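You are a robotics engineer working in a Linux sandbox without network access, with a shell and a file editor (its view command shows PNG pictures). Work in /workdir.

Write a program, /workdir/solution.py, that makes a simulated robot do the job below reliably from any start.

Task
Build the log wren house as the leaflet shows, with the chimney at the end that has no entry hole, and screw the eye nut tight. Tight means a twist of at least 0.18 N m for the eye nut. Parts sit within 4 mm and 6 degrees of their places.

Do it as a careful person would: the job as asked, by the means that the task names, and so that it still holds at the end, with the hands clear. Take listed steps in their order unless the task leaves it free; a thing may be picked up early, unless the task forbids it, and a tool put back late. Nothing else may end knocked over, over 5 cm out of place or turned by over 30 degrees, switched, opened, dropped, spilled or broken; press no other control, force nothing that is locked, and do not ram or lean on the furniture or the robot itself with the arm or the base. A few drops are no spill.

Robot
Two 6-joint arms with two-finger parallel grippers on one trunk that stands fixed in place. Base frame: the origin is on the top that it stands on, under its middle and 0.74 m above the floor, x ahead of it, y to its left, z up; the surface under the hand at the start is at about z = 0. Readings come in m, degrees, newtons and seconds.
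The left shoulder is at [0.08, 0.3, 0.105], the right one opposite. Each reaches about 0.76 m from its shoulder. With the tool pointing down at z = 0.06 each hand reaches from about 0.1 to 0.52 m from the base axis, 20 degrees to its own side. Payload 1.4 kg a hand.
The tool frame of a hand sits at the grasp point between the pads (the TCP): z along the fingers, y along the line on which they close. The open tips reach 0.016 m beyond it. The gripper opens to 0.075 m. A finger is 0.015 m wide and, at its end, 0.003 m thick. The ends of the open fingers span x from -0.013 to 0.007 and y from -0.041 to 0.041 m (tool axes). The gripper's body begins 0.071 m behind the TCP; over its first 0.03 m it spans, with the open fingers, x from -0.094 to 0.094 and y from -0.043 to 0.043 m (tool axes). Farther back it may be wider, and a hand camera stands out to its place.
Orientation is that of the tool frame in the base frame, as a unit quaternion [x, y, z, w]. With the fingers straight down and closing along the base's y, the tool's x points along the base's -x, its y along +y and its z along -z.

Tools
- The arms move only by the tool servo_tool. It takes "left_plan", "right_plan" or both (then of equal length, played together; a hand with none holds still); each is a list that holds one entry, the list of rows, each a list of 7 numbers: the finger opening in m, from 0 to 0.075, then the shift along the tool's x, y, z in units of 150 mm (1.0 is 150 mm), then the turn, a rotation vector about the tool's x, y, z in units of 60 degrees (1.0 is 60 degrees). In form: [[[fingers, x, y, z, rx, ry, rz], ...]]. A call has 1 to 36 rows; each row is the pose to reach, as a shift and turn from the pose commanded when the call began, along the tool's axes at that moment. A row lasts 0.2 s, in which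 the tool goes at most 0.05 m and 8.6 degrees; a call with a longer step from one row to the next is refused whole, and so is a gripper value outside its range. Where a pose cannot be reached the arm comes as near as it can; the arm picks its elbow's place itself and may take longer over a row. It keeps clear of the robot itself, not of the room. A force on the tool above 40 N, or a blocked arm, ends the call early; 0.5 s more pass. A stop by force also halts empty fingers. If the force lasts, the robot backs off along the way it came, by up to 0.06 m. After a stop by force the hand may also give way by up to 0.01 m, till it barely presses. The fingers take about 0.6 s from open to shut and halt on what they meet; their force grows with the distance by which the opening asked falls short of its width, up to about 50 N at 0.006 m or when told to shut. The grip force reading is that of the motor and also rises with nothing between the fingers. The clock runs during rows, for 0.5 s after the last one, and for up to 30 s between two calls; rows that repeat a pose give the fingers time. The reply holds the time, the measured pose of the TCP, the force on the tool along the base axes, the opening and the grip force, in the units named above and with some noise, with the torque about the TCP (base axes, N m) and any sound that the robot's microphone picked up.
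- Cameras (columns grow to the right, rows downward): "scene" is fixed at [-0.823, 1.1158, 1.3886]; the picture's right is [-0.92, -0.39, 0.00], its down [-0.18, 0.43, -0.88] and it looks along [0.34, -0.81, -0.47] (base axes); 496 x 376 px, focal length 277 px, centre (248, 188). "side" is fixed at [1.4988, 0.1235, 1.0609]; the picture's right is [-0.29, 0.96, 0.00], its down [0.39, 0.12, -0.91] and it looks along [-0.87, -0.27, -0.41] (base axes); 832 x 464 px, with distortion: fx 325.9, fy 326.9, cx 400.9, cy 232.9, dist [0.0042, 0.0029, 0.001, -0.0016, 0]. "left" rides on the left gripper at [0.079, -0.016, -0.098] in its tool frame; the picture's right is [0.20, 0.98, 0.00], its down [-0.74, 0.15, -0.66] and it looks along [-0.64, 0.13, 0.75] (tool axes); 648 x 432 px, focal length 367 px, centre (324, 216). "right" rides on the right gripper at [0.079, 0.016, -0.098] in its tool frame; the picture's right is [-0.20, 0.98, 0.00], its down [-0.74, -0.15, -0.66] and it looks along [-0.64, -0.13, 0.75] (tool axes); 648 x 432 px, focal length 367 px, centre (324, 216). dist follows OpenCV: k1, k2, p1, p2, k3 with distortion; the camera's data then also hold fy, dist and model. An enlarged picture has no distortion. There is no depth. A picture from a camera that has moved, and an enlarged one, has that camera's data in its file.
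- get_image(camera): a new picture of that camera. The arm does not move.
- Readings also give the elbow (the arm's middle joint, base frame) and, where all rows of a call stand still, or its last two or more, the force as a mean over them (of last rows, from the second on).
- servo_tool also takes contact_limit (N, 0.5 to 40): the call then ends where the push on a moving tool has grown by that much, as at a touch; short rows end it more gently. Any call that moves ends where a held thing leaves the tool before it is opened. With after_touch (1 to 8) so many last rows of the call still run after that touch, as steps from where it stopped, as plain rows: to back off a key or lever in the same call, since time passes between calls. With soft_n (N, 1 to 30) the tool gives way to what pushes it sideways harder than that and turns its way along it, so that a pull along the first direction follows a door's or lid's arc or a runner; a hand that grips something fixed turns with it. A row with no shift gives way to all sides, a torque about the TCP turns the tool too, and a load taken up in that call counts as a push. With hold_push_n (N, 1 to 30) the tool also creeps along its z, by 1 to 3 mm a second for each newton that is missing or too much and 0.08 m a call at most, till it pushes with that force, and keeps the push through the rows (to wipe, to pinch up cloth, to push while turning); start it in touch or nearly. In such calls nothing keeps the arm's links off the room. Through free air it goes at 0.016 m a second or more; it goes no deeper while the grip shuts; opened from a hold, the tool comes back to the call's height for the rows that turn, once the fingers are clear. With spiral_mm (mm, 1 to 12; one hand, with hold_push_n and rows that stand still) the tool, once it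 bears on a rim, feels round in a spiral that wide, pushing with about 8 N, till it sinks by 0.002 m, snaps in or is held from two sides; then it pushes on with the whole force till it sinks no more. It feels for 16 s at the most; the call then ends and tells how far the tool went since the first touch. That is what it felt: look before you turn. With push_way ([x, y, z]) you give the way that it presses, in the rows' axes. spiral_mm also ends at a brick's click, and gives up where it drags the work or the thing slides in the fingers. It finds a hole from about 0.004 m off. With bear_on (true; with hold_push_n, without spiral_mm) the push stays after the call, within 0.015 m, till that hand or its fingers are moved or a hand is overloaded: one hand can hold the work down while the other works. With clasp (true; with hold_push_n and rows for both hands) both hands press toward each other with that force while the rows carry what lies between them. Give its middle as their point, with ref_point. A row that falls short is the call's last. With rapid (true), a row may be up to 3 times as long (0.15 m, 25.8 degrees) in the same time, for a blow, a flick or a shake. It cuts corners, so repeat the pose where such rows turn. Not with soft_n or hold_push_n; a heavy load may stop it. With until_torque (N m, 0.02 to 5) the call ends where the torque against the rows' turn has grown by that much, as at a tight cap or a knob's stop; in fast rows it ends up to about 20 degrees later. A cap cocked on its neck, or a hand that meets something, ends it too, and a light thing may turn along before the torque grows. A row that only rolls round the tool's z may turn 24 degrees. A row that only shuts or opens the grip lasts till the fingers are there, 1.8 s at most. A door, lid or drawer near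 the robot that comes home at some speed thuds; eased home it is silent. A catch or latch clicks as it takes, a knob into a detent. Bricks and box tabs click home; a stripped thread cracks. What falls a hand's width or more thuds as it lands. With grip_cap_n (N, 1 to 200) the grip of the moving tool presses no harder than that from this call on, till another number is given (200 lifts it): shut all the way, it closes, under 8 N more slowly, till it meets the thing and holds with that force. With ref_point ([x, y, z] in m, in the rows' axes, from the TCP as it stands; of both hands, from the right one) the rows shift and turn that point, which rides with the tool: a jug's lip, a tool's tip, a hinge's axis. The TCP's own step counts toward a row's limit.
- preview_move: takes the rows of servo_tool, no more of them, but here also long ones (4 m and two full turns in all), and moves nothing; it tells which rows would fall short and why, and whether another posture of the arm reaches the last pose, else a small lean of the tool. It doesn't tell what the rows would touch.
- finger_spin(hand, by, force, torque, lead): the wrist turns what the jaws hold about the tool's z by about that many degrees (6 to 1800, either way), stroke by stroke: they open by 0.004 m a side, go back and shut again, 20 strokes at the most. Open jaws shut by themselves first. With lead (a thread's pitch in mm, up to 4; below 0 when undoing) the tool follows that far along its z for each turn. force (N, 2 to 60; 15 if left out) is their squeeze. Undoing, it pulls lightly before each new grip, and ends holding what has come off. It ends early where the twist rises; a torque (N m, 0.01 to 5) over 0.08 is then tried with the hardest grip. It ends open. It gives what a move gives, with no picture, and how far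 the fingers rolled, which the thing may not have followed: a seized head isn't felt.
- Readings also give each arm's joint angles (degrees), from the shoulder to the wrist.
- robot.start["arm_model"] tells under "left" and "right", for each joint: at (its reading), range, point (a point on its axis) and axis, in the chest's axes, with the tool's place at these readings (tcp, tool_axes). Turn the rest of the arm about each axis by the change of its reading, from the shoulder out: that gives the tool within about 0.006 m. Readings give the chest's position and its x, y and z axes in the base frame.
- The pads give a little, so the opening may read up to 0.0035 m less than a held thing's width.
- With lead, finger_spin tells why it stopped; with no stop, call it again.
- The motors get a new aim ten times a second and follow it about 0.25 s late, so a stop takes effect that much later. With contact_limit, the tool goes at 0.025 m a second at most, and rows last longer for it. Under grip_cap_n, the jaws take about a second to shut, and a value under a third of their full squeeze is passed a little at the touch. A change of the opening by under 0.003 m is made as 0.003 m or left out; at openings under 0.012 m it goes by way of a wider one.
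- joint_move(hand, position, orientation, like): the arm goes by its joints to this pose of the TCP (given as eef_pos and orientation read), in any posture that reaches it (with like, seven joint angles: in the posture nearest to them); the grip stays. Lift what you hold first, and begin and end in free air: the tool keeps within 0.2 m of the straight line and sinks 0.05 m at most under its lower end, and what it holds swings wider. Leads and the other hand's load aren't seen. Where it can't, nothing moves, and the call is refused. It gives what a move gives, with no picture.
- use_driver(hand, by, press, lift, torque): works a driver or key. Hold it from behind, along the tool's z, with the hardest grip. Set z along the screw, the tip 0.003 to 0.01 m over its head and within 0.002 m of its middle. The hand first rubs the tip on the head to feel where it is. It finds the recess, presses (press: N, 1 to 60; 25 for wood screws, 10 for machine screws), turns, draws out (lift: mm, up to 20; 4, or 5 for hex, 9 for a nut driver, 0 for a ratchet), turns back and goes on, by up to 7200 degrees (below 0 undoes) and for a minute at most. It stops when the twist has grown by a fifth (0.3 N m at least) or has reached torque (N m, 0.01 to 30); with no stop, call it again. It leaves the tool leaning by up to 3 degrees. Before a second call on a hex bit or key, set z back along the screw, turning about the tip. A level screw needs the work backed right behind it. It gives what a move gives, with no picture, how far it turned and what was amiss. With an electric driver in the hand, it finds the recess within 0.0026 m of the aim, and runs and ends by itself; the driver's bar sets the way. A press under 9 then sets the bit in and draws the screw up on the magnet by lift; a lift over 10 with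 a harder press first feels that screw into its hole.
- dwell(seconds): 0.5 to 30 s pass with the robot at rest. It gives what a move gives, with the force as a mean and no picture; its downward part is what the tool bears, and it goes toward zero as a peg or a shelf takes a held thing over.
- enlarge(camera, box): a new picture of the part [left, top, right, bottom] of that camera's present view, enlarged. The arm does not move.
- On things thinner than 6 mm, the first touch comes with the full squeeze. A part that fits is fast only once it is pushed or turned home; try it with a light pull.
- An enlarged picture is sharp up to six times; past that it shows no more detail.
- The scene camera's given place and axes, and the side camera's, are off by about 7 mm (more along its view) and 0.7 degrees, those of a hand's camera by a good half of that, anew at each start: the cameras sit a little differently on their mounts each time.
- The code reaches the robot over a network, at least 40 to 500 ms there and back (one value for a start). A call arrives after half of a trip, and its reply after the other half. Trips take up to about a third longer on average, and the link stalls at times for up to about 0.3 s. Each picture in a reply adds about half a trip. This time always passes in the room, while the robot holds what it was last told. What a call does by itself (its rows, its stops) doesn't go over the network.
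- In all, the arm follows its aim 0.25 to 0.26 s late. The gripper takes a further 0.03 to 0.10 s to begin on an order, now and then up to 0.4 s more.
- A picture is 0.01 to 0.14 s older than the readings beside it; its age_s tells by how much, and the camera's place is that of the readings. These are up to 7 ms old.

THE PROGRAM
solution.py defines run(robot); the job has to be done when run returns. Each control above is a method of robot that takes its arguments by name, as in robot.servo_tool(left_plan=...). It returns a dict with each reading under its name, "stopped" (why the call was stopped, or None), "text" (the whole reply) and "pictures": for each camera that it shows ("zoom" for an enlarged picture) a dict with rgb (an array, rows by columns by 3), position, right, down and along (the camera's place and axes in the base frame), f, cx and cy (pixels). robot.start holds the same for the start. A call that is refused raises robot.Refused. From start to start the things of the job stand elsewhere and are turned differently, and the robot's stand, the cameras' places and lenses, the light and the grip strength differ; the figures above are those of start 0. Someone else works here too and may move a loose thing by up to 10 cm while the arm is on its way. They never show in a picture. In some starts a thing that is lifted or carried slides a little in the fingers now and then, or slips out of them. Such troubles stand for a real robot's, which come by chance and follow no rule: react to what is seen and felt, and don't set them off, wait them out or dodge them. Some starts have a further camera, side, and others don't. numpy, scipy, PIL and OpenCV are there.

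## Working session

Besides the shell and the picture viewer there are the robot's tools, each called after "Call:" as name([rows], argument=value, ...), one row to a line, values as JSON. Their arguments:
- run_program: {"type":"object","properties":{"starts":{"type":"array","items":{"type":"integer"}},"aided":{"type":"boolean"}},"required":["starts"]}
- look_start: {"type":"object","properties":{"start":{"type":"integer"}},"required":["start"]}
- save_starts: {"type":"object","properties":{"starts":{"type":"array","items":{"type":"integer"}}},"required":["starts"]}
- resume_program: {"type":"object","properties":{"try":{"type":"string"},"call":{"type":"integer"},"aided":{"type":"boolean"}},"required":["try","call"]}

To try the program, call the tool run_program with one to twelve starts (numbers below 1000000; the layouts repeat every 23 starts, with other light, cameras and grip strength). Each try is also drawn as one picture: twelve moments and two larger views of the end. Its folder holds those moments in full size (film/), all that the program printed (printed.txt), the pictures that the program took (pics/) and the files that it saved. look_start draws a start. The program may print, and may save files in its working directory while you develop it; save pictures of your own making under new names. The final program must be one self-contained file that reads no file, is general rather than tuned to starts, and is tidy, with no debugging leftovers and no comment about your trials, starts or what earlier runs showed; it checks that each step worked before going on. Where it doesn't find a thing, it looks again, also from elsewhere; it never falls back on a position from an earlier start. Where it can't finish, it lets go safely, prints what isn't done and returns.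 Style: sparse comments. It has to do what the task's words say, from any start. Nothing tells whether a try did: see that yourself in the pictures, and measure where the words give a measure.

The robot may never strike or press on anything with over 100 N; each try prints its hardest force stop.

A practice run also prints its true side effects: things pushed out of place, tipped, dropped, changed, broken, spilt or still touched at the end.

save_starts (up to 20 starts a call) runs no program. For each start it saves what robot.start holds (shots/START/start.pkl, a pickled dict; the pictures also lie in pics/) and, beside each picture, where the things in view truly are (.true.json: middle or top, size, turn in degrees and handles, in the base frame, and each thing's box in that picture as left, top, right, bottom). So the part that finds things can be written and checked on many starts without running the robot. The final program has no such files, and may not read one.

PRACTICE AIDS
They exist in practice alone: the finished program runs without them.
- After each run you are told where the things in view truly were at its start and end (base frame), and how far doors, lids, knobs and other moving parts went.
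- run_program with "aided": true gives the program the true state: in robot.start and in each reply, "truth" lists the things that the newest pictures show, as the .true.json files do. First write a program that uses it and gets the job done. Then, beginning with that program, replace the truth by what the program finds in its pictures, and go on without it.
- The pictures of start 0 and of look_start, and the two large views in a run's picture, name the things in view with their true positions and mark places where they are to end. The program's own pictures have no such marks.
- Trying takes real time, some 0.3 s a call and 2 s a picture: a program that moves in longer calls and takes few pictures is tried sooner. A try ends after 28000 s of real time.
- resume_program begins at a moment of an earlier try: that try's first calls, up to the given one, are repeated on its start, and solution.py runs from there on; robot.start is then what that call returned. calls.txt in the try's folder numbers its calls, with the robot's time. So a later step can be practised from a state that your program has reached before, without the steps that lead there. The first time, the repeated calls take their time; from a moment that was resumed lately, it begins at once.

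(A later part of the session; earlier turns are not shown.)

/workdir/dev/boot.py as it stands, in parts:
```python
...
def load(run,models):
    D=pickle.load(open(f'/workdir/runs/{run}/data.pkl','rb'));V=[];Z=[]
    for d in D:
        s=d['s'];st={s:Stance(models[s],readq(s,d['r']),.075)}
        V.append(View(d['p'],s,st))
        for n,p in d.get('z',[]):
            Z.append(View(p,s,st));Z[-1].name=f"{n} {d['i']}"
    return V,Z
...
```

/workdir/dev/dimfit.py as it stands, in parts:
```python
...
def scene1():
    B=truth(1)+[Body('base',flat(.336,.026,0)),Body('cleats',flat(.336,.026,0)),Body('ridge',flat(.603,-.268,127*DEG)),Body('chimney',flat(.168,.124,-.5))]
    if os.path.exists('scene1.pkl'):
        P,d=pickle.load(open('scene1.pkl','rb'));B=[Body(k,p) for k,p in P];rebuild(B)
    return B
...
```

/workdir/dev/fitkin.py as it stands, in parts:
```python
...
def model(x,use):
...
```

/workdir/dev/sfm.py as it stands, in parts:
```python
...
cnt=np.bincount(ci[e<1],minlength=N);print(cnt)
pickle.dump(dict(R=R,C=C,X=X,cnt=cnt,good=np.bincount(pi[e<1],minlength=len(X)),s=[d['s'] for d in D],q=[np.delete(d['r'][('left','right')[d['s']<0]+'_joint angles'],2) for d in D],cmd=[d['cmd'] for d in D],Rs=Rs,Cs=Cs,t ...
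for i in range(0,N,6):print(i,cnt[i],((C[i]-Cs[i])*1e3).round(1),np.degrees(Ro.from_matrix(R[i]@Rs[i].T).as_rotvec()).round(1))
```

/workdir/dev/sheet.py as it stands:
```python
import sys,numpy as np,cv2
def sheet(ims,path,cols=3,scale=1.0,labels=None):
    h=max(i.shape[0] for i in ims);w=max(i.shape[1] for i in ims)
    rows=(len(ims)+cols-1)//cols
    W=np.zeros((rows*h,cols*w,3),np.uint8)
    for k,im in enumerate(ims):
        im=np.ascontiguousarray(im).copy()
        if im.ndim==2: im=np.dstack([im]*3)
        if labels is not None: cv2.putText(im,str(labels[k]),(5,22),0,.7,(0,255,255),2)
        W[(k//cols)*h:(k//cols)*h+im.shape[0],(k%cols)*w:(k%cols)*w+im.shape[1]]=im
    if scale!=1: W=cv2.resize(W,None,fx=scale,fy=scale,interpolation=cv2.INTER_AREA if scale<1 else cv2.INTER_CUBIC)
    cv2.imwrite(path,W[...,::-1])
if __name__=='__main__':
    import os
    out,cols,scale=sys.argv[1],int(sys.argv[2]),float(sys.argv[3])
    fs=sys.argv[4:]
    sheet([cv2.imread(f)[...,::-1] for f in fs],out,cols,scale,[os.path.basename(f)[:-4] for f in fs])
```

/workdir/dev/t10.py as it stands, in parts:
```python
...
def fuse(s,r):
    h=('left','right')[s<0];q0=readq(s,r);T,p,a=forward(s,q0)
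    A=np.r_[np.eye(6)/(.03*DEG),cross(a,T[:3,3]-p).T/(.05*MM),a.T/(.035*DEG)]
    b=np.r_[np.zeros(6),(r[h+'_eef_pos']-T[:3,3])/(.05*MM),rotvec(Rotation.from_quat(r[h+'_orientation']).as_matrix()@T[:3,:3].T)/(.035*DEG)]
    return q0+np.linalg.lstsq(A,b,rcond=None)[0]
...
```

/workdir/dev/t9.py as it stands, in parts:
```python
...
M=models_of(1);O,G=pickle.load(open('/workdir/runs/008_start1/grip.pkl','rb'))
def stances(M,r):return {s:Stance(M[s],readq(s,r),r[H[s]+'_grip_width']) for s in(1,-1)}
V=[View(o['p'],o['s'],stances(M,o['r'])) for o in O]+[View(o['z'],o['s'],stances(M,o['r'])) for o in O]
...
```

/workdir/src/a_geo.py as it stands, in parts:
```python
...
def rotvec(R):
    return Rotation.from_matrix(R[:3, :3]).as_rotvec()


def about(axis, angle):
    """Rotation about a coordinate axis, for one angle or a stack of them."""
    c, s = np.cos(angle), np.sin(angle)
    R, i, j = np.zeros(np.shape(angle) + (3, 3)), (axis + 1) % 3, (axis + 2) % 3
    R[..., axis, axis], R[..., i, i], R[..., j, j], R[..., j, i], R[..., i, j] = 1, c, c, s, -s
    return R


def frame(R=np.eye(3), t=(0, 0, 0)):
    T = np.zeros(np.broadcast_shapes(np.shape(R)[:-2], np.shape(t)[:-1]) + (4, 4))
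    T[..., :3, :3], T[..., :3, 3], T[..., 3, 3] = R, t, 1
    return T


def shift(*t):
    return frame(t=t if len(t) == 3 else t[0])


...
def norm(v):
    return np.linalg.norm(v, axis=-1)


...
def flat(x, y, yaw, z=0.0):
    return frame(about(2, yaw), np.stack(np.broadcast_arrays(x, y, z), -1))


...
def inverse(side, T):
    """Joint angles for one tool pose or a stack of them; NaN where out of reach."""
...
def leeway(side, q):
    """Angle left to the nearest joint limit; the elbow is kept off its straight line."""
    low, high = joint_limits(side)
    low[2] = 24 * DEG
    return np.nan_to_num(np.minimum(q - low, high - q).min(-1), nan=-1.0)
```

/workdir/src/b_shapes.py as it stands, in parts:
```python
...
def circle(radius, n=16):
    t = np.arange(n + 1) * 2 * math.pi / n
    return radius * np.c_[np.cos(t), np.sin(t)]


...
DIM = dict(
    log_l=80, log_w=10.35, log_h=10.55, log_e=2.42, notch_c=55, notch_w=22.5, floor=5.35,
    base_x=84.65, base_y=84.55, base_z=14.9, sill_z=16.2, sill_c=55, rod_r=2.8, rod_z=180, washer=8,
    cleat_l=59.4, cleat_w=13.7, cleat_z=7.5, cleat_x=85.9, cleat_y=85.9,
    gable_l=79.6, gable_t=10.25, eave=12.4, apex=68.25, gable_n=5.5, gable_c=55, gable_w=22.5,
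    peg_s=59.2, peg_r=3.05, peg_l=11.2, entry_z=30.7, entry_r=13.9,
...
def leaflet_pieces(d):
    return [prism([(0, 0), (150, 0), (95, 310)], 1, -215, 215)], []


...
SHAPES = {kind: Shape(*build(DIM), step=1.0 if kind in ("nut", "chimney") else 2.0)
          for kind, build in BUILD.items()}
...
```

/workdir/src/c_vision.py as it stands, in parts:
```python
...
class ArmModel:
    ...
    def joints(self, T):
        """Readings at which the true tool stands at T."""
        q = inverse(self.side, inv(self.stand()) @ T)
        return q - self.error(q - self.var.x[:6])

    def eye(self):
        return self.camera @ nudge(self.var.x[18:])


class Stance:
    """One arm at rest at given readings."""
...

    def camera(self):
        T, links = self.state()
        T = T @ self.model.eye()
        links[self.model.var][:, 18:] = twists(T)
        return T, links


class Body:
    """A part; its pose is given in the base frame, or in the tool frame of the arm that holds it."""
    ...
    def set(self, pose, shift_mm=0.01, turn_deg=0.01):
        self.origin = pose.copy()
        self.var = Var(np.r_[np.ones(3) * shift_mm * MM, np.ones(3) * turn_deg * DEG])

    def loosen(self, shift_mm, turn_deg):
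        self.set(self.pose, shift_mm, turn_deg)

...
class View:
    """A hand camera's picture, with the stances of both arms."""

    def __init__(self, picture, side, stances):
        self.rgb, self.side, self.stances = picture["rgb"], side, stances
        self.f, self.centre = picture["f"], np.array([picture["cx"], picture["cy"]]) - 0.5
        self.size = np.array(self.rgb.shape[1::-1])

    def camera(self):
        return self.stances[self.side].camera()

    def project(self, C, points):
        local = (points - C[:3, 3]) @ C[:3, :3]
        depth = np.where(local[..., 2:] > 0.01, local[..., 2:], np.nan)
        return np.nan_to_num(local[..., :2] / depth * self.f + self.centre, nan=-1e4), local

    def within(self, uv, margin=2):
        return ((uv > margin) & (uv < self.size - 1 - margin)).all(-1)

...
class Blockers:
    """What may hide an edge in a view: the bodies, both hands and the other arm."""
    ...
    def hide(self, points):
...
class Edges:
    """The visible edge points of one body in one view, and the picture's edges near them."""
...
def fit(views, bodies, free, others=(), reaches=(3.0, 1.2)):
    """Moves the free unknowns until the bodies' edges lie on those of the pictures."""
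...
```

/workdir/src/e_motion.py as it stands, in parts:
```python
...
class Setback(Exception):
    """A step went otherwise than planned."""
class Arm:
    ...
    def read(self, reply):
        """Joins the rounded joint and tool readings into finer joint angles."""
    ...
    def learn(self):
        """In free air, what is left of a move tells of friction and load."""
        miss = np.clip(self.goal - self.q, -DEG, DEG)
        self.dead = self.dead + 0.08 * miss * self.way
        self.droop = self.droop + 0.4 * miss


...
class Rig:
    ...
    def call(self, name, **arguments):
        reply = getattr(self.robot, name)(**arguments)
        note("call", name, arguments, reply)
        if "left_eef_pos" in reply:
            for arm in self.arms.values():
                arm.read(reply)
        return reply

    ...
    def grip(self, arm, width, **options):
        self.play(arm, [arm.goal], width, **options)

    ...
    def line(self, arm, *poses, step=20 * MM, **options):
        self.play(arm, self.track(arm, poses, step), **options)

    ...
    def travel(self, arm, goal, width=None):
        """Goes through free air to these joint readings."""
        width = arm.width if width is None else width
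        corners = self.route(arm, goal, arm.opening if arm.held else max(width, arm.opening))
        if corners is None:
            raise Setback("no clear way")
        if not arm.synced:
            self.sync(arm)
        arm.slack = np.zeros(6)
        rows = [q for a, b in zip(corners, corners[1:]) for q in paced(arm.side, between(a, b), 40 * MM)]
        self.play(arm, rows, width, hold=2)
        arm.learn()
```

View /workdir/v/a.png

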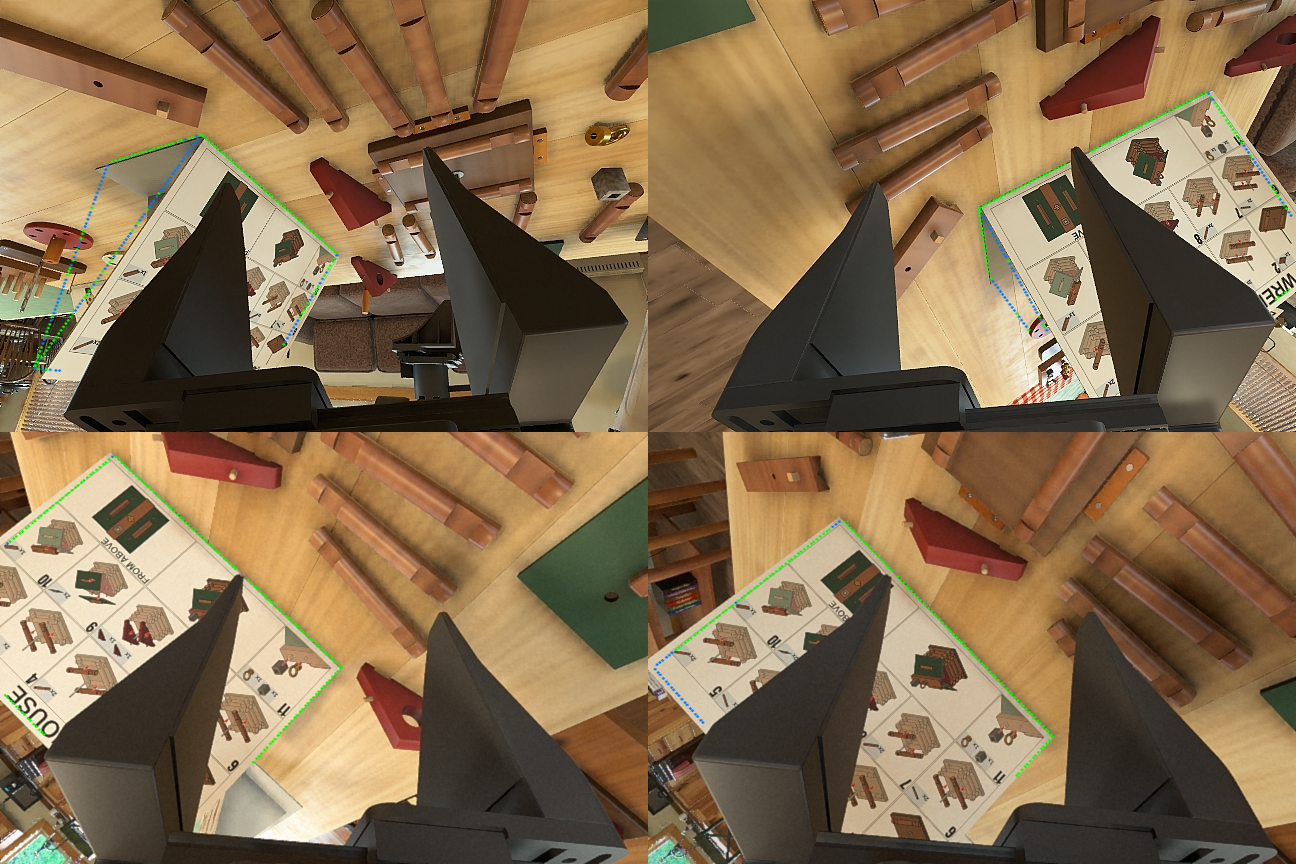

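```bash
cd /workdir && df -h /workdir | tail -1 && sed -i 's/prism(\[(0, 0), (150, 0), (95, 310)\], 1, -215, 215)/prism([(0, 0), (168, 0), (168, 262)], 1, -206, 206)/' src/b_shapes.py && cat > src/f_look.py <<'E'
# ---------------------------------------------------------------- looking

class Eyes(Rig):
    def stances(self, slack=0.15):
        return {side: Stance(arm.model, arm.q, arm.opening, slack) for side, arm in self.arms.items()}

    def shoot(self, arm, stances, points=None):
        """A picture by a hand's camera, enlarged round the points if any are given."""
        if points is not None:
            whole = View(None, arm.side, stances)
            uv = np.clip(whole.project(whole.camera()[0], points)[0], 0, whole.size)
            half = np.clip((np.ptp(uv, axis=0) / whole.size).max() * 0.58 + 0.02, 0.1, 0.5) * whole.size
            middle = np.clip((uv.max(0) + uv.min(0)) / 2, half, whole.size - half)
            if half[0] < 0.42 * whole.size[0]:
                corners = np.r_[middle - half, middle + half].round().astype(int).tolist()
                return View(self.call("enlarge", camera=arm.name, box=corners)["pictures"]["zoom"], arm.side, stances)
        return View(self.call("get_image", camera=arm.name)["pictures"][arm.name], arm.side, stances)

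    def visible(self, arm, q, points, skip):
        stances = self.stances()
        stances[arm.side] = Stance(arm.model, q, OPEN)
        view = View(None, arm.side, stances)
        seen = view.within(view.project(view.camera()[0], points)[0], 8)
        return (seen & ~Blockers(view, [b for b in self.bodies if b not in skip]).hide(points)).mean()

    def face(self, arm, points, reach, rise, skip=(), keep=False):
        """Brings an empty hand's camera to where it sees the points, from the given distances and elevations."""
        middle, count = points.mean(0), 2500
        az, roll = self.random.uniform(0, 2 * math.pi, (2, count))
        el, d = self.random.uniform(*rise, count) * DEG, self.random.uniform(*reach, count)
        R = about(2, az) @ about(1, math.pi / 2 + el) @ about(2, roll)
        Q = arm.model.joints(frame(R @ about(0, -11 * DEG), middle - d[:, None] * R[..., 2]) @ inv(arm.model.eye()))
        cost = 0.1 * norm((Q - arm.q) * (2, 2, 2, 1, 1, 0.5)) + 0.2 * d / reach[1]
        order = [i for i in np.argsort(cost + 9 * (leeway(arm.side, Q) < 4 * DEG))[:150] if leeway(arm.side, Q[i]) > 0]
        order = np.array(order, int)[self.room(arm, Q[order], OPEN) > 1.5 * ROOM][:24] if order else []
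        choices = [(self.visible(arm, Q[i], points, skip) - cost[i], Q[i]) for i in order]
        if keep and norm(put(arm.pose(), arm.model.eye()[:3, 3]) - middle) < 1.15 * reach[1]:
            choices.append((self.visible(arm, arm.q, points, skip) - 0.1, None))
        for _, q in sorted(choices, key=lambda c: -c[0])[:4]:
            try:
                if q is not None:
                    self.travel(arm, q, OPEN)
                return True
            except Setback:
                continue
        return False

    def measure(self, views, loose, marks=(), reaches=(3.0, 1.2)):
        """Fits the loose bodies to the views; with landmarks, the arms' small errors as well."""
        stances = views[0].stances
        free = [b.var for b in loose] + ([s.slack for s in stances.values()] if marks else [])
        shown = [*loose, *marks]
        edges = fit(views, shown, free, [b for b in self.bodies if b not in shown], reaches)
        if marks:
            for view in views:
                self.arms[view.side].slack = stances[view.side].slack.x
        scores = {}
        for body in shown:
            agreement = np.concatenate([e.agreement() for e in edges if e.body is body] + [np.zeros(12)])
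            scores[body] = agreement.mean()
        note("measure", self, views, loose, marks, scores)
        return scores
E
python - <<'E'
s=open('/workdir/src/c_vision.py').read()
old=s[s.index('    def __init__(self, picture, side, stances):'):s.index('    def camera(self):\n        return self.stances[self.side]')]
new='''    def __init__(self, picture, side, stances):
        picture = picture or dict(rgb=None, f=366.9, cx=324, cy=216)
        self.rgb, self.side, self.stances = picture["rgb"], side, stances
        self.f, self.centre = picture["f"], np.array([picture["cx"], picture["cy"]]) - 0.5
        self.size = np.array((648, 432) if self.rgb is None else self.rgb.shape[1::-1])

'''
open('/workdir/src/c_vision.py','w').write(s.replace(old,new))
E
cat > src/g_task.py <<'E'
# ---------------------------------------------------------------- handling parts

class Hold:
    """How a kind of part is pinched (mm, degrees), and how deep it sits in its place."""

    def __init__(self, width, points, leans, engage, rise, turns=(0, 180), best=0):
        self.width, self.engage, self.rise = width * MM, engage * MM, rise * MM
        self.grasps, self.costs = [], []
        for (rank, point), yaw, lean in itertools.product(enumerate(points), turns, leans):
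            G = flat(0, 0, yaw * DEG) @ frame(DOWN @ about(1, lean * DEG)) @ shift(-MM, 0, -7 * MM)
            G[:3, 3] += np.array(point) * MM
            self.grasps.append(G)
            self.costs.append(abs(lean) / 30 + abs(point[0] * -math.cos(yaw * DEG) - best) / 30)
        self.grasps, self.costs = np.array(self.grasps), np.array(self.costs)


GABLE_HOLD = Hold(20.5, [(0, 0, 50), (16, 0, 44), (-16, 0, 44)], range(-35, 36, 7), 5.5, 34)
HOLDS = dict(
    log=Hold(20.7, [(x, 0, 0) for x in (0, 12, -12, 26, -26)], range(-30, 31, 10), 5.4, 28, best=12),
    plain=GABLE_HOLD, entry=GABLE_HOLD,
    roof=Hold(13.5, [(x, 0, 16) for x in (0, 18, -18)], range(-30, 31, 10), 11, 26),
    ridge=Hold(41.2, [(x, 0, 12) for x in (0, 15, -15)], range(-42, 43, 7), 22, 36),
    chimney=Hold(24.3, [(0, 0, 22)], range(-42, 43, 7), 12, 26, turns=(0, 90, 180, 270)))
SPARE = 16 * MM
COURSE = 10.9 * MM


class Hands(Eyes):
    def park(self, arm):
        self.travel(arm, arm.model.joints(frame(DOWN, (0.27, 0.36 * arm.side, 0.14))))

    def go(self, arm, T, width=None):
        """Travels to a pose; the other arm makes way if it has to."""
        goal = arm.model.joints(T)
        opening = arm.opening if arm.held else OPEN
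        crowded = self.room(arm, goal[None], opening, arm.load()) < self.room(arm, goal[None], opening, arm.load(), alone=True)
        if crowded and self.room(arm, goal[None], opening, arm.load()) < 1.5 * ROOM:
            self.park(self.arms[-arm.side])
        try:
            self.travel(arm, goal, width)
        except Setback as trouble:
            if str(trouble) != "no clear way":
                raise
            self.park(self.arms[-arm.side])
            self.travel(arm, goal, width)

    def rate(self, arm, body, poses, grasps, rise):
        """Cost of having the part at these poses in these grasps; infinite where the arm or the room forbids."""
        hold = HOLDS[body.kind]
        Q = arm.model.joints(poses @ grasps), arm.model.joints(shift(*rise) @ poses @ grasps)
        free = np.minimum(leeway(arm.side, Q[0]), leeway(arm.side, Q[1]))
        cost, i = np.full(len(free), np.inf), np.flatnonzero(free > 1.5 * DEG)
        if len(i):
            room = np.minimum(*[self.room(arm, q[i], hold.width + SPARE, skip=[body], alone=True) for q in Q])
            cost[i] = np.where(room > 0.5 * MM, 1.5 * np.exp(-free[i] / (5 * DEG)) + 3 * np.exp(-room / (2.5 * MM)), np.inf)
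            cost[i] += 0.3 * np.abs(Q[0][i, 5]) / 2 + 2 * np.maximum(0, 50 * DEG - Q[0][i, 2])
        return cost

    def plan(self, body, targets):
        """The best arm, grasp and target among all that work at both ends."""
        hold, plans = HOLDS[body.kind], []
        for arm in self.arms.values():
            pick = hold.costs + self.rate(arm, body, body.pose, hold.grasps, 45 * MM * EZ)
            i = np.flatnonzero(pick < np.inf)
            for target in targets if len(i) else ():
                cost = pick[i] + self.rate(arm, body, target, hold.grasps[i], hold.rise * target[:3, 2])
                if cost.min() < np.inf:
                    plans.append((cost.min(), arm, hold.grasps[i[cost.argmin()]], target))
        return min(plans, key=lambda p: p[0], default=None)

    def pick(self, arm, body, G):
        hold, up = HOLDS[body.kind], shift(0, 0, 45 * MM)
        self.go(arm, up @ body.pose @ G, OPEN)
        body.loosen([4, 4, 0.3], [0.3, 0.3, 3])
        score = self.measure([self.shoot(arm, self.stances())], [body], reaches=(6, 2.5, 1.2))[body]
        if score < 0.3:
            raise Setback("not where it was")
        self.grip(arm, hold.width + SPARE)
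        self.line(arm, body.pose @ G, step=15 * MM, hold=1)
        arm.learn()
        if gap(arm.pose(), body.pose @ G)[0] > 1.3 * MM:
            self.line(arm, body.pose @ G)
        pose = inv(arm.pose()) @ body.pose
        self.grip(arm, 0.0, hold=1)
        note("log", "grip", body.kind, arm.opening * 1e3, pose[:3, 3] * 1e3, (inv(G))[:3, 3] * 1e3)
        if abs(arm.opening + 2 * MM - hold.width) > 4 * MM:
            raise Setback("the grip missed")
        body.holder, arm.held = arm.side, body
        body.set(pose)
        self.line(arm, up @ arm.pose(arm.goal), step=15 * MM)

    def survey_hold(self, arm, marks):
        """Measures the held part against the house, by both cameras."""
        body, other = arm.held, self.arms[-arm.side]
        points = put(arm.pose() @ body.pose, body.shape.balls)
        self.face(other, points, (0.22, 0.32), (12, 40), skip=[body], keep=True)
        stances = self.stances()
        views = [self.shoot(arm, stances), self.shoot(other, stances, np.r_[points, points - 25 * MM * EZ])]
        body.loosen([3, 1.5, 2], [2, 3, 1.5])
        return self.measure(views, [body], marks)[body]

    def insert(self, arm, target):
        """Lowers the held part into its place, trying round about until it sinks in."""
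        body = arm.held
        engage = HOLDS[body.kind].engage

        def tool(lift, offset):
            return target @ shift(*offset, lift) @ inv(body.pose)

        def error():
            return (inv(target) @ arm.pose() @ body.pose)[:3, 3]

        self.line(arm, tool(engage + 3 * MM, (0, 0)), step=10 * MM, hold=1)
        arm.learn()
        ring = circle(0.9 * MM, 6)[:-1]
        for offset in [(0, 0), (0, 0), *ring, *(1.9 * ring[:, ::-1])]:
            self.line(arm, tool(engage - 7.5 * MM, offset), step=3 * MM)
            note("log", "peck", np.array(offset) * 1e3, error() * 1e3, rotvec(inv(target) @ arm.pose() @ body.pose) / DEG)
            if error()[2] < engage - 3.6 * MM:
                if engage > 6 * MM:
                    self.line(arm, tool(-2.5 * MM, offset), step=5 * MM)
                    note("log", "down", error() * 1e3)
                return
            self.line(arm, tool(engage + 2.5 * MM, offset), step=6 * MM)
        raise Setback("it would not go in")

    def release(self, arm, rise):
        body = arm.held
        self.line(arm, arm.pose())
        pose = arm.pose() @ body.pose
        body.holder = arm.held = None
        body.set(pose)
        self.grip(arm, HOLDS[body.kind].width + SPARE, hold=1)
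        self.line(arm, shift(*rise) @ arm.pose(arm.goal), step=12 * MM, hold=1)

    def place(self, arm, target, marks):
        body = arm.held
        rise = HOLDS[body.kind].rise * target[:3, 2]
        self.go(arm, shift(*rise) @ target @ inv(body.pose))
        self.survey_hold(arm, marks)
        self.insert(arm, target)
        self.release(arm, rise)
        points, stances = put(body.pose, body.shape.balls), self.stances()
        body.loosen(2, 2)
        self.measure([self.shoot(arm, stances), self.shoot(self.arms[-arm.side], stances, points)], [body], marks)
        E = inv(target) @ body.pose
        note("log", "placed", body.kind, E[:3, 3] * 1e3, rotvec(E) / DEG)
E
cat > dev/lib.py <<'E'
import os
os.environ['OMP_NUM_THREADS']=os.environ['OPENBLAS_NUM_THREADS']='1'
import glob,pickle,sys,time,copy,traceback
STATE=dict(calls=0,fits=0,log=None,clock=0,save=False)
def fmt(a):
    return ' '.join(f'{x:.2f}' if isinstance(x,(float,np.floating)) or (isinstance(x,np.ndarray) and x.ndim==0) else str(x) for x in a)
def say(*a):
    t=f"[{STATE['calls']} {STATE['clock']:.0f}s] "+fmt(a)
    if STATE['log']:print(t,file=STATE['log'],flush=True)
    else:print(t)
def note(what,*a):
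    if what=='call':
        STATE['calls']+=1;STATE['clock']=a[2].get('clock',STATE['clock']);STATE['reply']=a[2] if 'clock' in a[2] else STATE.get('reply')
        if a[2].get('stopped'):say('STOPPED',a[0],a[2]['stopped'])
        for l in a[2].get('text','').split('\n'):
            if l and not l.startswith(('clock','left_','right_','chest','head pan')) and 'clock' in a[2]:say('  TEXT',l[:200])
    elif what=='log':say(*a)
    elif what=='measure':
        rig,views,loose,marks,scores=a;STATE['fits']+=1;k=STATE['calls']
        say(' fit',*[f"{b.kind} {scores[b]:.2f} d={b.var.x[:3]*1e3} {b.var.x[3:]/DEG}" for b in loose[:3]],*([f'marks {np.mean([scores[b] for b in marks]):.2f}']+[f'{views[0].stances[v.side].slack.x/DEG}' for v in views[:2]] if marks else []))
        if STATE['save']:
            W=[]
            for v in views:
                w=copy.copy(v);w.rgb=cv2.imencode('.jpg',v.rgb,[cv2.IMWRITE_JPEG_QUALITY,96])[1];W.append(w)
            dump((W,loose,marks,rig.bodies),f'fit{k}.pkl')
for _f in sorted(glob.glob('/workdir/src/*.py')):
    exec(compile(open(_f).read(),_f,'exec'))
sys.path.insert(0,'/workdir/dev')
from sheet import sheet
np.set_printoptions(precision=2,suppress=True,linewidth=200)
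class P(pickle.Pickler):
    def persistent_id(s,o):
        if isinstance(o,Shape):return next(k for k,v in SHAPES.items() if v is o)
        if o is STATE.get('robot',s):return 'robot'
class U(pickle.Unpickler):
    def persistent_load(s,k):return STATE.get('robot') if k=='robot' else SHAPES[k]
def dump(o,f):
    with open(f,'wb') as h:P(h).dump(o)
def undump(f):return U(open(f,'rb')).load()
def loadfit(run,k):
    W,loose,marks,bodies=undump(glob.glob(f'/workdir/runs/{run}*')[0]+f'/fit{k}.pkl')
    for w in W:w.rgb=cv2.imdecode(w.rgb,1)
    return W,loose,marks,bodies
def begin(robot):STATE.update(robot=robot,log=open('log.txt','w'),save=True)
def checkpoint(job):dump((job,STATE['calls']),f"ck{STATE['calls']}.pkl");say('CHECKPOINT cpu',time.process_time())
def restore(run,k):
    job,STATE['calls']=undump(glob.glob(f'/workdir/runs/{run}*')[0]+f'/ck{k}.pkl');return job
def draw(view,bodies,others=(),up=1,edges=None):
    im=cv2.resize(view.rgb,None,fx=up,fy=up,interpolation=cv2.INTER_CUBIC) if up!=1 else view.rgb.copy()
    bl=Blockers(view,[*bodies,*others])
    for b in bodies:
        e=Edges(view,b,bl,1.2*MM,limit=2000)
        if not e.count: continue
        a=e.agreement()
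        for p,k in zip((e.uv+.5)*up-.5,a):
            cv2.circle(im,tuple(np.round(p*16).astype(int).tolist()),12,(0,255,0) if k>.3 else (0,120,255),-1,cv2.LINE_AA,4)
    return im
def readq(side,r):
    a=np.delete(r[('left','right')[side<0]+'_joint angles'],2)*DEG
    return np.array([-side*a[0],a[1],a[2],a[3],side*(a[4]-math.pi/2),-side*a[5]])
def known1(job):
    for s,x in pickle.load(open('/workdir/dev/cal1f.pkl','rb')).items():job.arms[s].model.var.x=x
    job.bodies=[Body(k,p) for k,p in pickle.load(open('/workdir/dev/scene1.pkl','rb'))[0]]
    job.fixtures.append(Body('leaflet',flat(.6028,.055,-3.7*DEG)))
E
cat > dev/show.py <<'E'
from lib import *
run=sys.argv[1];ims=[];lab=[];raw='raw' in sys.argv
for k in sys.argv[2:]:
    if not k.isdigit():continue
    W,loose,marks,bodies=loadfit(run,k)
    for w in W[:4]:
        ims.append(w.rgb if raw else draw(w,[*loose,*marks],[b for b in bodies if b not in loose and b not in marks]));lab.append(k)
sheet(ims,'/workdir/v/a.png',3 if len(ims)>4 else 2,1 if len(ims)>4 else 1.3,lab)
E
cat > dev/fake.py <<'E'
from lib import *
class Fake:
    """Kinematic stand-in for dry runs."""
    class Refused(Exception):pass
    def __init__(s):
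        s.T={1:frame(DOWN,(.4,.297,.13)),-1:frame(DOWN,(.4,-.297,.13))};s.w={1:.075,-1:.075};s.t=0;s.start=s.reply();s.job=None
    def reply(s):
        r=dict(clock=s.t,stopped=None,text='')
        for k,n in((1,'left'),(-1,'right')):
            q=inverse(k,s.T[k])/DEG
            r.update({n+'_joint angles':np.insert(q*(-k,1,1,1,k,-k)+(0,0,0,0,90,0),2,0),n+'_eef_pos':s.T[k][:3,3],n+'_orientation':Rotation.from_matrix(s.T[k][:3,:3]).as_quat(),n+'_grip_width':s.w[k],n+'_ft_torque':[0,0,0]})
        return r
    def servo_tool(s,**kw):
        for k,n in((1,'left'),(-1,'right')):
            if n+'_plan' in kw:
                T0=s.T[k];rows=kw[n+'_plan'][0];assert len(rows)<=36
                for r in rows:
                    T=T0@frame(rot(np.array(r[4:])*60*DEG),np.array(r[1:4])*.15);d,a=gap(T,s.T[k]);assert d<.05 and a<8.6*DEG,(d,a/DEG);s.T[k]=T
                    s.w[k]=r[0] if r[0]>0 else getattr(s,'shut',.02)
                s.t+=.2*len(rows)+.8
        return s.reply()
    def joint_move(s,hand,position,orientation,like):
        s.T[1 if hand=='left' else -1]=frame(Rotation.from_quat(orientation).as_matrix(),position);s.t+=1;return s.reply()
    def get_image(s,camera):return dict(pictures={camera:dict(rgb=np.zeros((432,648,3),np.uint8),f=366.9,cx=324,cy=216)})
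    def enlarge(s,camera,box):return dict(pictures=dict(zoom=dict(rgb=np.zeros((432,648,3),np.uint8),f=366.9,cx=324,cy=216)))
    def dwell(s,seconds):s.t+=seconds;return s.reply()
E
cat > dev/mech.py <<'E'
from lib import *
def logs(job,n):
    base=next(b for b in job.bodies if b.kind=='base')
    while len(job.built)<n:
        k=len(job.built)//2+1
        spots=[base.pose@flat(*( (s*.055,0,90*DEG) if k%2 else (0,s*.055,0)),DIM['sill_z']*MM+k*COURSE) for s in(1,-1)]
        spots=[T for T in spots if all(gap(T,b.pose)[0]>.008 for b in job.built)]
        T=[t@flat(0,0,a) for t in spots for a in(0,math.pi)]
        L=[b for b in job.bodies if b.kind=='log' and b not in job.built]
        L.sort(key=lambda b:(b.pose[1,3]<0,norm(b.pose[:2,3]-base.pose[:2,3])))
        for b in L:
            p=job.plan(b,T)
            if p:break
        do(job,b,p,[base]+job.built[-5:])
def do(job,b,p,marks):
    c,arm,G,target=p;say('PLAN',b.kind,b.pose[:3,3],c,arm.name,inv(G)[:3,3]*1e3,'lean',math.acos(-G[2,2])/DEG,target[:3,3]*1e3)
    job.robot.shut=HOLDS[b.kind].width-.002
    job.pick(arm,b,G);job.place(arm,target,marks);job.built.append(b)
    if STATE['save']:checkpoint(job)
if __name__=='__main__':
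    from fake import Fake
    job=Hands(Fake());known1(job);job.built=[]
    job.measure=lambda v,l,m=(),reaches=0:{b:1 for b in l}
    logs(job,12);say(time.process_time())
E
cd dev && python mech.py 2>&1 | grep -v "peck\|grip\|placed" | tail -30
```

```text
/dev/vda        252G  2.1G   80G   3% /
[0 0s] PLAN log [0.38 0.21 0.01] 2.45 left [-11.   0.   7.] lean 0.00 [280.11  25.12  27.14]
[20 31s] PLAN log [0.27 0.21 0.01] 2.56 left [-11.   0.   7.] lean 0.00 [390.11  25.13  27.1 ]
[37 56s] PLAN log [0.32 0.23 0.01] 1.75 left [-11.   0.   7.] lean 0.00 [335.11  80.13  38.01]
[54 81s] PLAN log [0.43 0.22 0.01] 1.93 left [-11.   0.   7.] lean 0.00 [335.12 -29.87  38.03]
[73 117s] PLAN log [0.49 0.24 0.01] 1.84 left [-11.   0.   7.] lean 0.00 [280.12  25.12  48.94]
[90 147s] PLAN log [0.15 0.24 0.01] 1.99 left [-11.   0.   7.] lean 0.00 [390.12  25.13  48.9 ]
[107 172s] PLAN log [ 0.33 -0.16  0.01] 1.86 right [-11.   0.   7.] lean 0.00 [335.13 -29.87  59.83]
[125 204s] PLAN log [ 0.38 -0.16  0.01] 2.95 right [-10.82   0.     9.08] lean 10.00 [335.12  80.13  59.81]
[144 241s] PLAN log [ 0.27 -0.16  0.01] 1.93 right [-11.   0.   7.] lean 0.00 [280.13  25.13  70.74]
[161 269s] PLAN log [ 0.15 -0.12  0.01] 2.48 left [-10.82   0.     9.08] lean 10.00 [390.13  25.14  70.7 ]
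[179 304s] PLAN log [ 0.43 -0.19  0.01] 2.17 right [-11.   0.   7.] lean 0.00 [335.14 -29.87  81.63]
[197 334s] PLAN log [ 0.48 -0.21  0.01] 3.41 right [-10.28   0.    11.1 ] lean 20.00 [335.12  80.13  81.61]
[215 366s] 18.62
```

```bash
cd /workdir && cat > solution.py <<'E'
import sys;sys.path.insert(0,'/workdir/dev')
from mech import *
def run(robot):
    begin(robot);job=Hands(robot);known1(job);job.built=[]
    try:logs(job,4)
    except Exception:say(traceback.format_exc())
E
```

```text
(no output)
```

Call:
run_program(starts=[1])

```text
start 1: the program ran to its end; ended at 143 s after 84 calls; force stops 0; side effects: none; picture: runs/009_start1/film.png
truly, at the start (base frame, m): notched log middle [0.155, 0.242, 0.011], turned -105.0 degrees; notched log middle [0.271, 0.212, 0.011], turned -100.0 degrees; notched log middle [0.322, 0.227, 0.011], turned -90.0 degrees; notched log middle [0.376, 0.213, 0.011], turned -86.0 degrees; notched log middle [0.149, -0.119, 0.011], turned 66.0 degrees; notched log middle [0.43, 0.221, 0.011], turned -91.0 degrees; notched log middle [0.485, 0.241, 0.011], turned -101.0 degrees; notched log middle [0.267, -0.157, 0.011], turned -107.0 degrees; notched log middle [0.479, -0.209, 0.011], turned -82.0 degrees; notched log middle [0.329, -0.159, 0.011], turned -91.0 degrees; notched log middle [0.377, -0.158, 0.011], turned -84.0 degrees; notched log middle [0.429, -0.195, 0.011], turned -89.0 degrees; entry gable middle [0.568, 0.364, 0.035], turned -78.0 degrees; plain gable middle [0.472, 0.022, 0.035], turned -76.0 degrees; roof board middle [0.299, 0.388, 0.011], turned -95.0 degrees; roof board middle [0.224, -0.323, 0.011], turned 87.0 degrees
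truly, at the end (base frame, m): notched log middle [0.155, 0.242, 0.011], turned -105.0 degrees; notched log middle [0.388, 0.023, 0.028], turned -90.0 degrees; notched log middle [0.333, 0.078, 0.039], turned 0.0 degrees; notched log middle [0.278, 0.024, 0.028], turned -90.0 degrees; notched log middle [0.149, -0.119, 0.011], turned 66.0 degrees; notched log middle [0.334, -0.032, 0.039], turned 0.0 degrees; notched log middle [0.485, 0.241, 0.011], turned -101.0 degrees; notched log middle [0.267, -0.157, 0.011], turned -107.0 degrees; notched log middle [0.479, -0.209, 0.011], turned -82.0 degrees; notched log middle [0.329, -0.159, 0.011], turned -91.0 degrees; notched log middle [0.377, -0.158, 0.011], turned -84.0 degrees; notched log middle [0.429, -0.195, 0.011], turned -89.0 degrees; entry gable middle [0.568, 0.364, 0.035], turned -78.0 degrees; plain gable middle [0.472, 0.022, 0.035], turned -76.0 degrees; roof board middle [0.299, 0.388, 0.011], turned -95.0 degrees; roof board middle [0.224, -0.323, 0.011], turned 87.0 degrees
```

```bash
cd /workdir && cat runs/009*/log.txt
```

```text
[0 0s] PLAN log [0.38 0.21 0.01] 2.45 left [-11.   0.   7.] lean 0.00 [280.11  25.12  27.14]
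[2 5s]   TEXT left joints allow a turn about the tool's z of: [50.0, -190.0]
[3 5s]  fit log 0.78 d=[1.54 0.31 0.31] [ 0.01 -0.38 -0.1 ]
[4 6s]   TEXT left joints allow a turn about the tool's z of: [50.0, -190.0]
[5 8s]   TEXT left joints allow a turn about the tool's z of: [50.0, -190.0]
[6 9s]   TEXT left joints allow a turn about the tool's z of: [50.0, -190.0]
[7 11s]   TEXT left joints allow a turn about the tool's z of: [50.0, -190.0]
[7 11s] grip log 20.00 [-9.98  0.06  7.31] [-11.   0.   7.]
[8 12s]   TEXT left joints allow a turn about the tool's z of: [50.0, -190.0]
[9 18s]   TEXT left joints allow a turn about the tool's z of: [80.0, -160.0]
[11 22s]   TEXT right joints allow a turn about the tool's z of: [160.0, -90.0]
[13 22s]  fit log 0.73 d=[-0.9  -0.33  0.93] [-1.15  0.2  -0.33] marks 0.69 [-0.06  0.15  0.13 -0.04  0.03 -0.01] [-0.12  0.1  -0.03 -0.16  0.04  0.21]
[14 25s]   TEXT left joints allow a turn about the tool's z of: [80.0, -160.0]
[15 27s]   TEXT left joints allow a turn about the tool's z of: [80.0, -150.0]
[15 27s] peck [0. 0.] [-1.52 -0.51  4.12] [0.07 0.34 0.13]
[16 29s]   TEXT left joints allow a turn about the tool's z of: [80.0, -160.0]
[17 30s]   TEXT left joints allow a turn about the tool's z of: [80.0, -150.0]
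[17 30s] peck [0. 0.] [-0.28 -0.45  2.12] [0.15 0.23 0.35]
[18 32s]   TEXT left joints allow a turn about the tool's z of: [90.0, -150.0]
[19 34s]   TEXT left joints allow a turn about the tool's z of: [90.0, -150.0]
[19 34s] peck [0.9 0. ] [-0.46 -0.44  2.1 ] [0.23 0.42 0.37]
[20 36s]   TEXT left joints allow a turn about the tool's z of: [90.0, -150.0]
[21 38s]   TEXT left joints allow a turn about the tool's z of: [80.0, -160.0]
[21 38s] peck [0.45 0.78] [-1.34  0.52  1.69] [0.18 0.53 0.14]
[22 38s]   TEXT left joints allow a turn about the tool's z of: [90.0, -150.0]
[23 40s]   TEXT left joints allow a turn about the tool's z of: [90.0, -150.0]
[24 42s]   TEXT left joints allow a turn about the tool's z of: [80.0, -160.0]
[26 42s]  fit log 0.73 d=[ 0.07  0.98 -2.29] [-1.48 -0.45 -0.18] marks 0.67 [-0.06  0.25  0.11 -0.13  0.03  0.05] [-0.12  0.12  0.05 -0.16  0.09  0.07]
[26 42s] placed log [-0.81  0.65  0.7 ] [-1.23  0.15 -0.09]
[26 42s] CHECKPOINT cpu 2.32
[26 42s] PLAN log [0.27 0.21 0.01] 4.72 left [-11.   0.   7.] lean 0.00 [390.11  25.13  27.1 ]
[27 46s]   TEXT left joints allow a turn about the tool's z of: [50.0, -200.0]
[28 46s]  fit log 0.74 d=[0.08 0.36 0.29] [ 0.03 -0.37 -0.04]
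[29 48s]   TEXT left joints allow a turn about the tool's z of: [50.0, -200.0]
[30 50s]   TEXT left joints allow a turn about the tool's z of: [50.0, -200.0]
[31 51s]   TEXT left joints allow a turn about the tool's z of: [50.0, -200.0]
[31 51s] grip log 20.00 [-10.56   0.46   6.78] [-11.   0.   7.]
[32 53s]   TEXT left joints allow a turn about the tool's z of: [50.0, -200.0]
[33 57s]   TEXT left joints allow a turn about the tool's z of: [70.0, -170.0]
[35 57s]  fit log 0.71 d=[ 0.88 -0.51  0.82] [-0.25  0.04  0.  ] marks 0.78 [-0.06  0.14  0.06  0.04  0.18  0.02] [-0.06 -0.01  0.06  0.02 -0.    0.03]
[36 60s]   TEXT left joints allow a turn about the tool's z of: [70.0, -170.0]
[37 62s]   TEXT left joints allow a turn about the tool's z of: [70.0, -170.0]
[37 62s] peck [0. 0.] [-0.83 -1.1   3.59] [ 0.15 -0.03 -0.02]
[38 63s]   TEXT left joints allow a turn about the tool's z of: [70.0, -170.0]
[39 65s]   TEXT left joints allow a turn about the tool's z of: [70.0, -170.0]
[39 65s] peck [0. 0.] [ 0.38 -1.08  1.79] [-0.03  0.07 -0.24]
[40 66s]   TEXT left joints allow a turn about the tool's z of: [70.0, -170.0]
[41 68s]   TEXT left joints allow a turn about the tool's z of: [70.0, -170.0]
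[42 69s]   TEXT left joints allow a turn about the tool's z of: [70.0, -170.0]
[44 69s]  fit log 0.75 d=[-0.22  0.51 -2.56] [ 0.06 -0.14  0.32] marks 0.77 [-0.07  0.19  0.02 -0.05  0.13 -0.04] [-0.06  0.02  0.07 -0.03  0.01 -0.04]
[44 69s] placed log [ 0.59 -0.7   0.55] [ 0.01 -0.03 -0.07]
[44 69s] CHECKPOINT cpu 3.68
[44 69s] PLAN log [0.32 0.23 0.01] 2.29 left [-11.   0.   7.] lean 0.00 [335.11  80.13  38.01]
[45 74s]   TEXT left joints allow a turn about the tool's z of: [50.0, -200.0]
[46 74s]  fit log 0.77 d=[-0.01  0.31  0.23] [-0.   -0.28  0.05]
[47 75s]   TEXT left joints allow a turn about the tool's z of: [50.0, -200.0]
[48 77s]   TEXT left joints allow a turn about the tool's z of: [50.0, -200.0]
[49 78s]   TEXT left joints allow a turn about the tool's z of: [50.0, -200.0]
[49 78s] grip log 20.00 [-11.06   1.01   7.01] [-11.   0.   7.]
[50 80s]   TEXT left joints allow a turn about the tool's z of: [50.0, -200.0]
[51 85s]   TEXT left joints allow a turn about the tool's z of: [160.0, -80.0]
[52 88s]   TEXT right joints allow a turn about the tool's z of: [170.0, -80.0]
[54 88s]  fit log 0.78 d=[ 0.17 -1.18  0.9 ] [ 0.28  0.33 -0.09] marks 0.78 [ 0.14  0.23 -0.08 -0.27  0.23  0.27] [-0.25  0.01  0.   -0.01  0.06 -0.02]
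[55 90s]   TEXT left joints allow a turn about the tool's z of: [160.0, -80.0]
[56 92s]   TEXT left joints allow a turn about the tool's z of: [160.0, -80.0]
[56 92s] peck [0. 0.] [-1.57  0.86  4.26] [-0.04  0.1  -0.02]
[57 94s]   TEXT left joints allow a turn about the tool's z of: [160.0, -80.0]
[58 96s]   TEXT left joints allow a turn about the tool's z of: [160.0, -80.0]
[58 96s] peck [0. 0.] [-1.15  0.22 -0.05] [-0.03  0.26  0.19]
[59 97s]   TEXT left joints allow a turn about the tool's z of: [160.0, -80.0]
[60 98s]   TEXT left joints allow a turn about the tool's z of: [160.0, -80.0]
[61 100s]   TEXT left joints allow a turn about the tool's z of: [160.0, -80.0]
[63 100s]  fit log 0.74 d=[-0.48  0.1   0.1 ] [ 0.46 -0.35 -0.05] marks 0.64 [ 0.12  0.23  0.   -0.21  0.19  0.19] [-0.28  0.1   0.03 -0.05  0.17 -0.02]
[63 100s] placed log [-1.71  0.28  1.3 ] [ 0.35 -0.13  0.15]
[63 100s] CHECKPOINT cpu 4.67
[63 100s] PLAN log [0.43 0.22 0.01] 2.88 left [-11.   0.   7.] lean 0.00 [335.12 -29.87  38.03]
[64 105s]   TEXT left joints allow a turn about the tool's z of: [40.0, -200.0]
[65 105s]  fit log 0.74 d=[-0.75  0.36  0.19] [-0.01 -0.09  0.02]
[66 106s]   TEXT left joints allow a turn about the tool's z of: [40.0, -200.0]
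[67 108s]   TEXT left joints allow a turn about the tool's z of: [40.0, -200.0]
[68 110s]   TEXT left joints allow a turn about the tool's z of: [40.0, -200.0]
[69 111s]   TEXT left joints allow a turn about the tool's z of: [40.0, -200.0]
[69 111s] grip log 20.20 [-11.16   1.33   4.84] [-11.   0.   7.]
[70 113s]   TEXT left joints allow a turn about the tool's z of: [40.0, -200.0]
[71 117s]   TEXT right joints allow a turn about the tool's z of: [130.0, -110.0]
[72 125s]   TEXT left joints allow a turn about the tool's z of: [170.0, -60.0]
[73 130s]   TEXT right joints allow a turn about the tool's z of: [210.0, -40.0]
[75 130s]  fit log 0.68 d=[ 0.35 -0.74 -0.95] [1.99 0.07 0.08] marks 0.62 [ 0.31  0.06 -0.09  0.17  0.15  0.  ] [-0.1   0.15  0.01 -0.21  0.11  0.11]
[76 132s]   TEXT left joints allow a turn about the tool's z of: [40.0, -70.0]
[77 134s]   TEXT left joints allow a turn about the tool's z of: [40.0, -70.0]
[77 134s] peck [0. 0.] [-3.37  2.73  4.2 ] [ 0.23  0.78 -0.07]
[78 136s]   TEXT left joints allow a turn about the tool's z of: [40.0, -70.0]
[79 138s]   TEXT left joints allow a turn about the tool's z of: [40.0, -70.0]
[79 138s] peck [0. 0.] [-0.4 -1.7  0.5] [-0.66  0.44 -0.11]
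[80 138s]   TEXT left joints allow a turn about the tool's z of: [40.0, -70.0]
[81 140s]   TEXT left joints allow a turn about the tool's z of: [40.0, -70.0]
[82 142s]   TEXT left joints allow a turn about the tool's z of: [40.0, -70.0]
[84 142s]  fit log 0.69 d=[ 0.38 -0.84  0.3 ] [ 1.15 -0.61  0.1 ] marks 0.54 [ 0.12  0.01  0.01  0.16  0.03 -0.18] [-0.24  0.14  0.07 -0.1   0.16 -0.11]
[84 142s] placed log [-0.41 -2.81  1.58] [ 0.5  -0.   -0.09]
[84 142s] CHECKPOINT cpu 6.70
```

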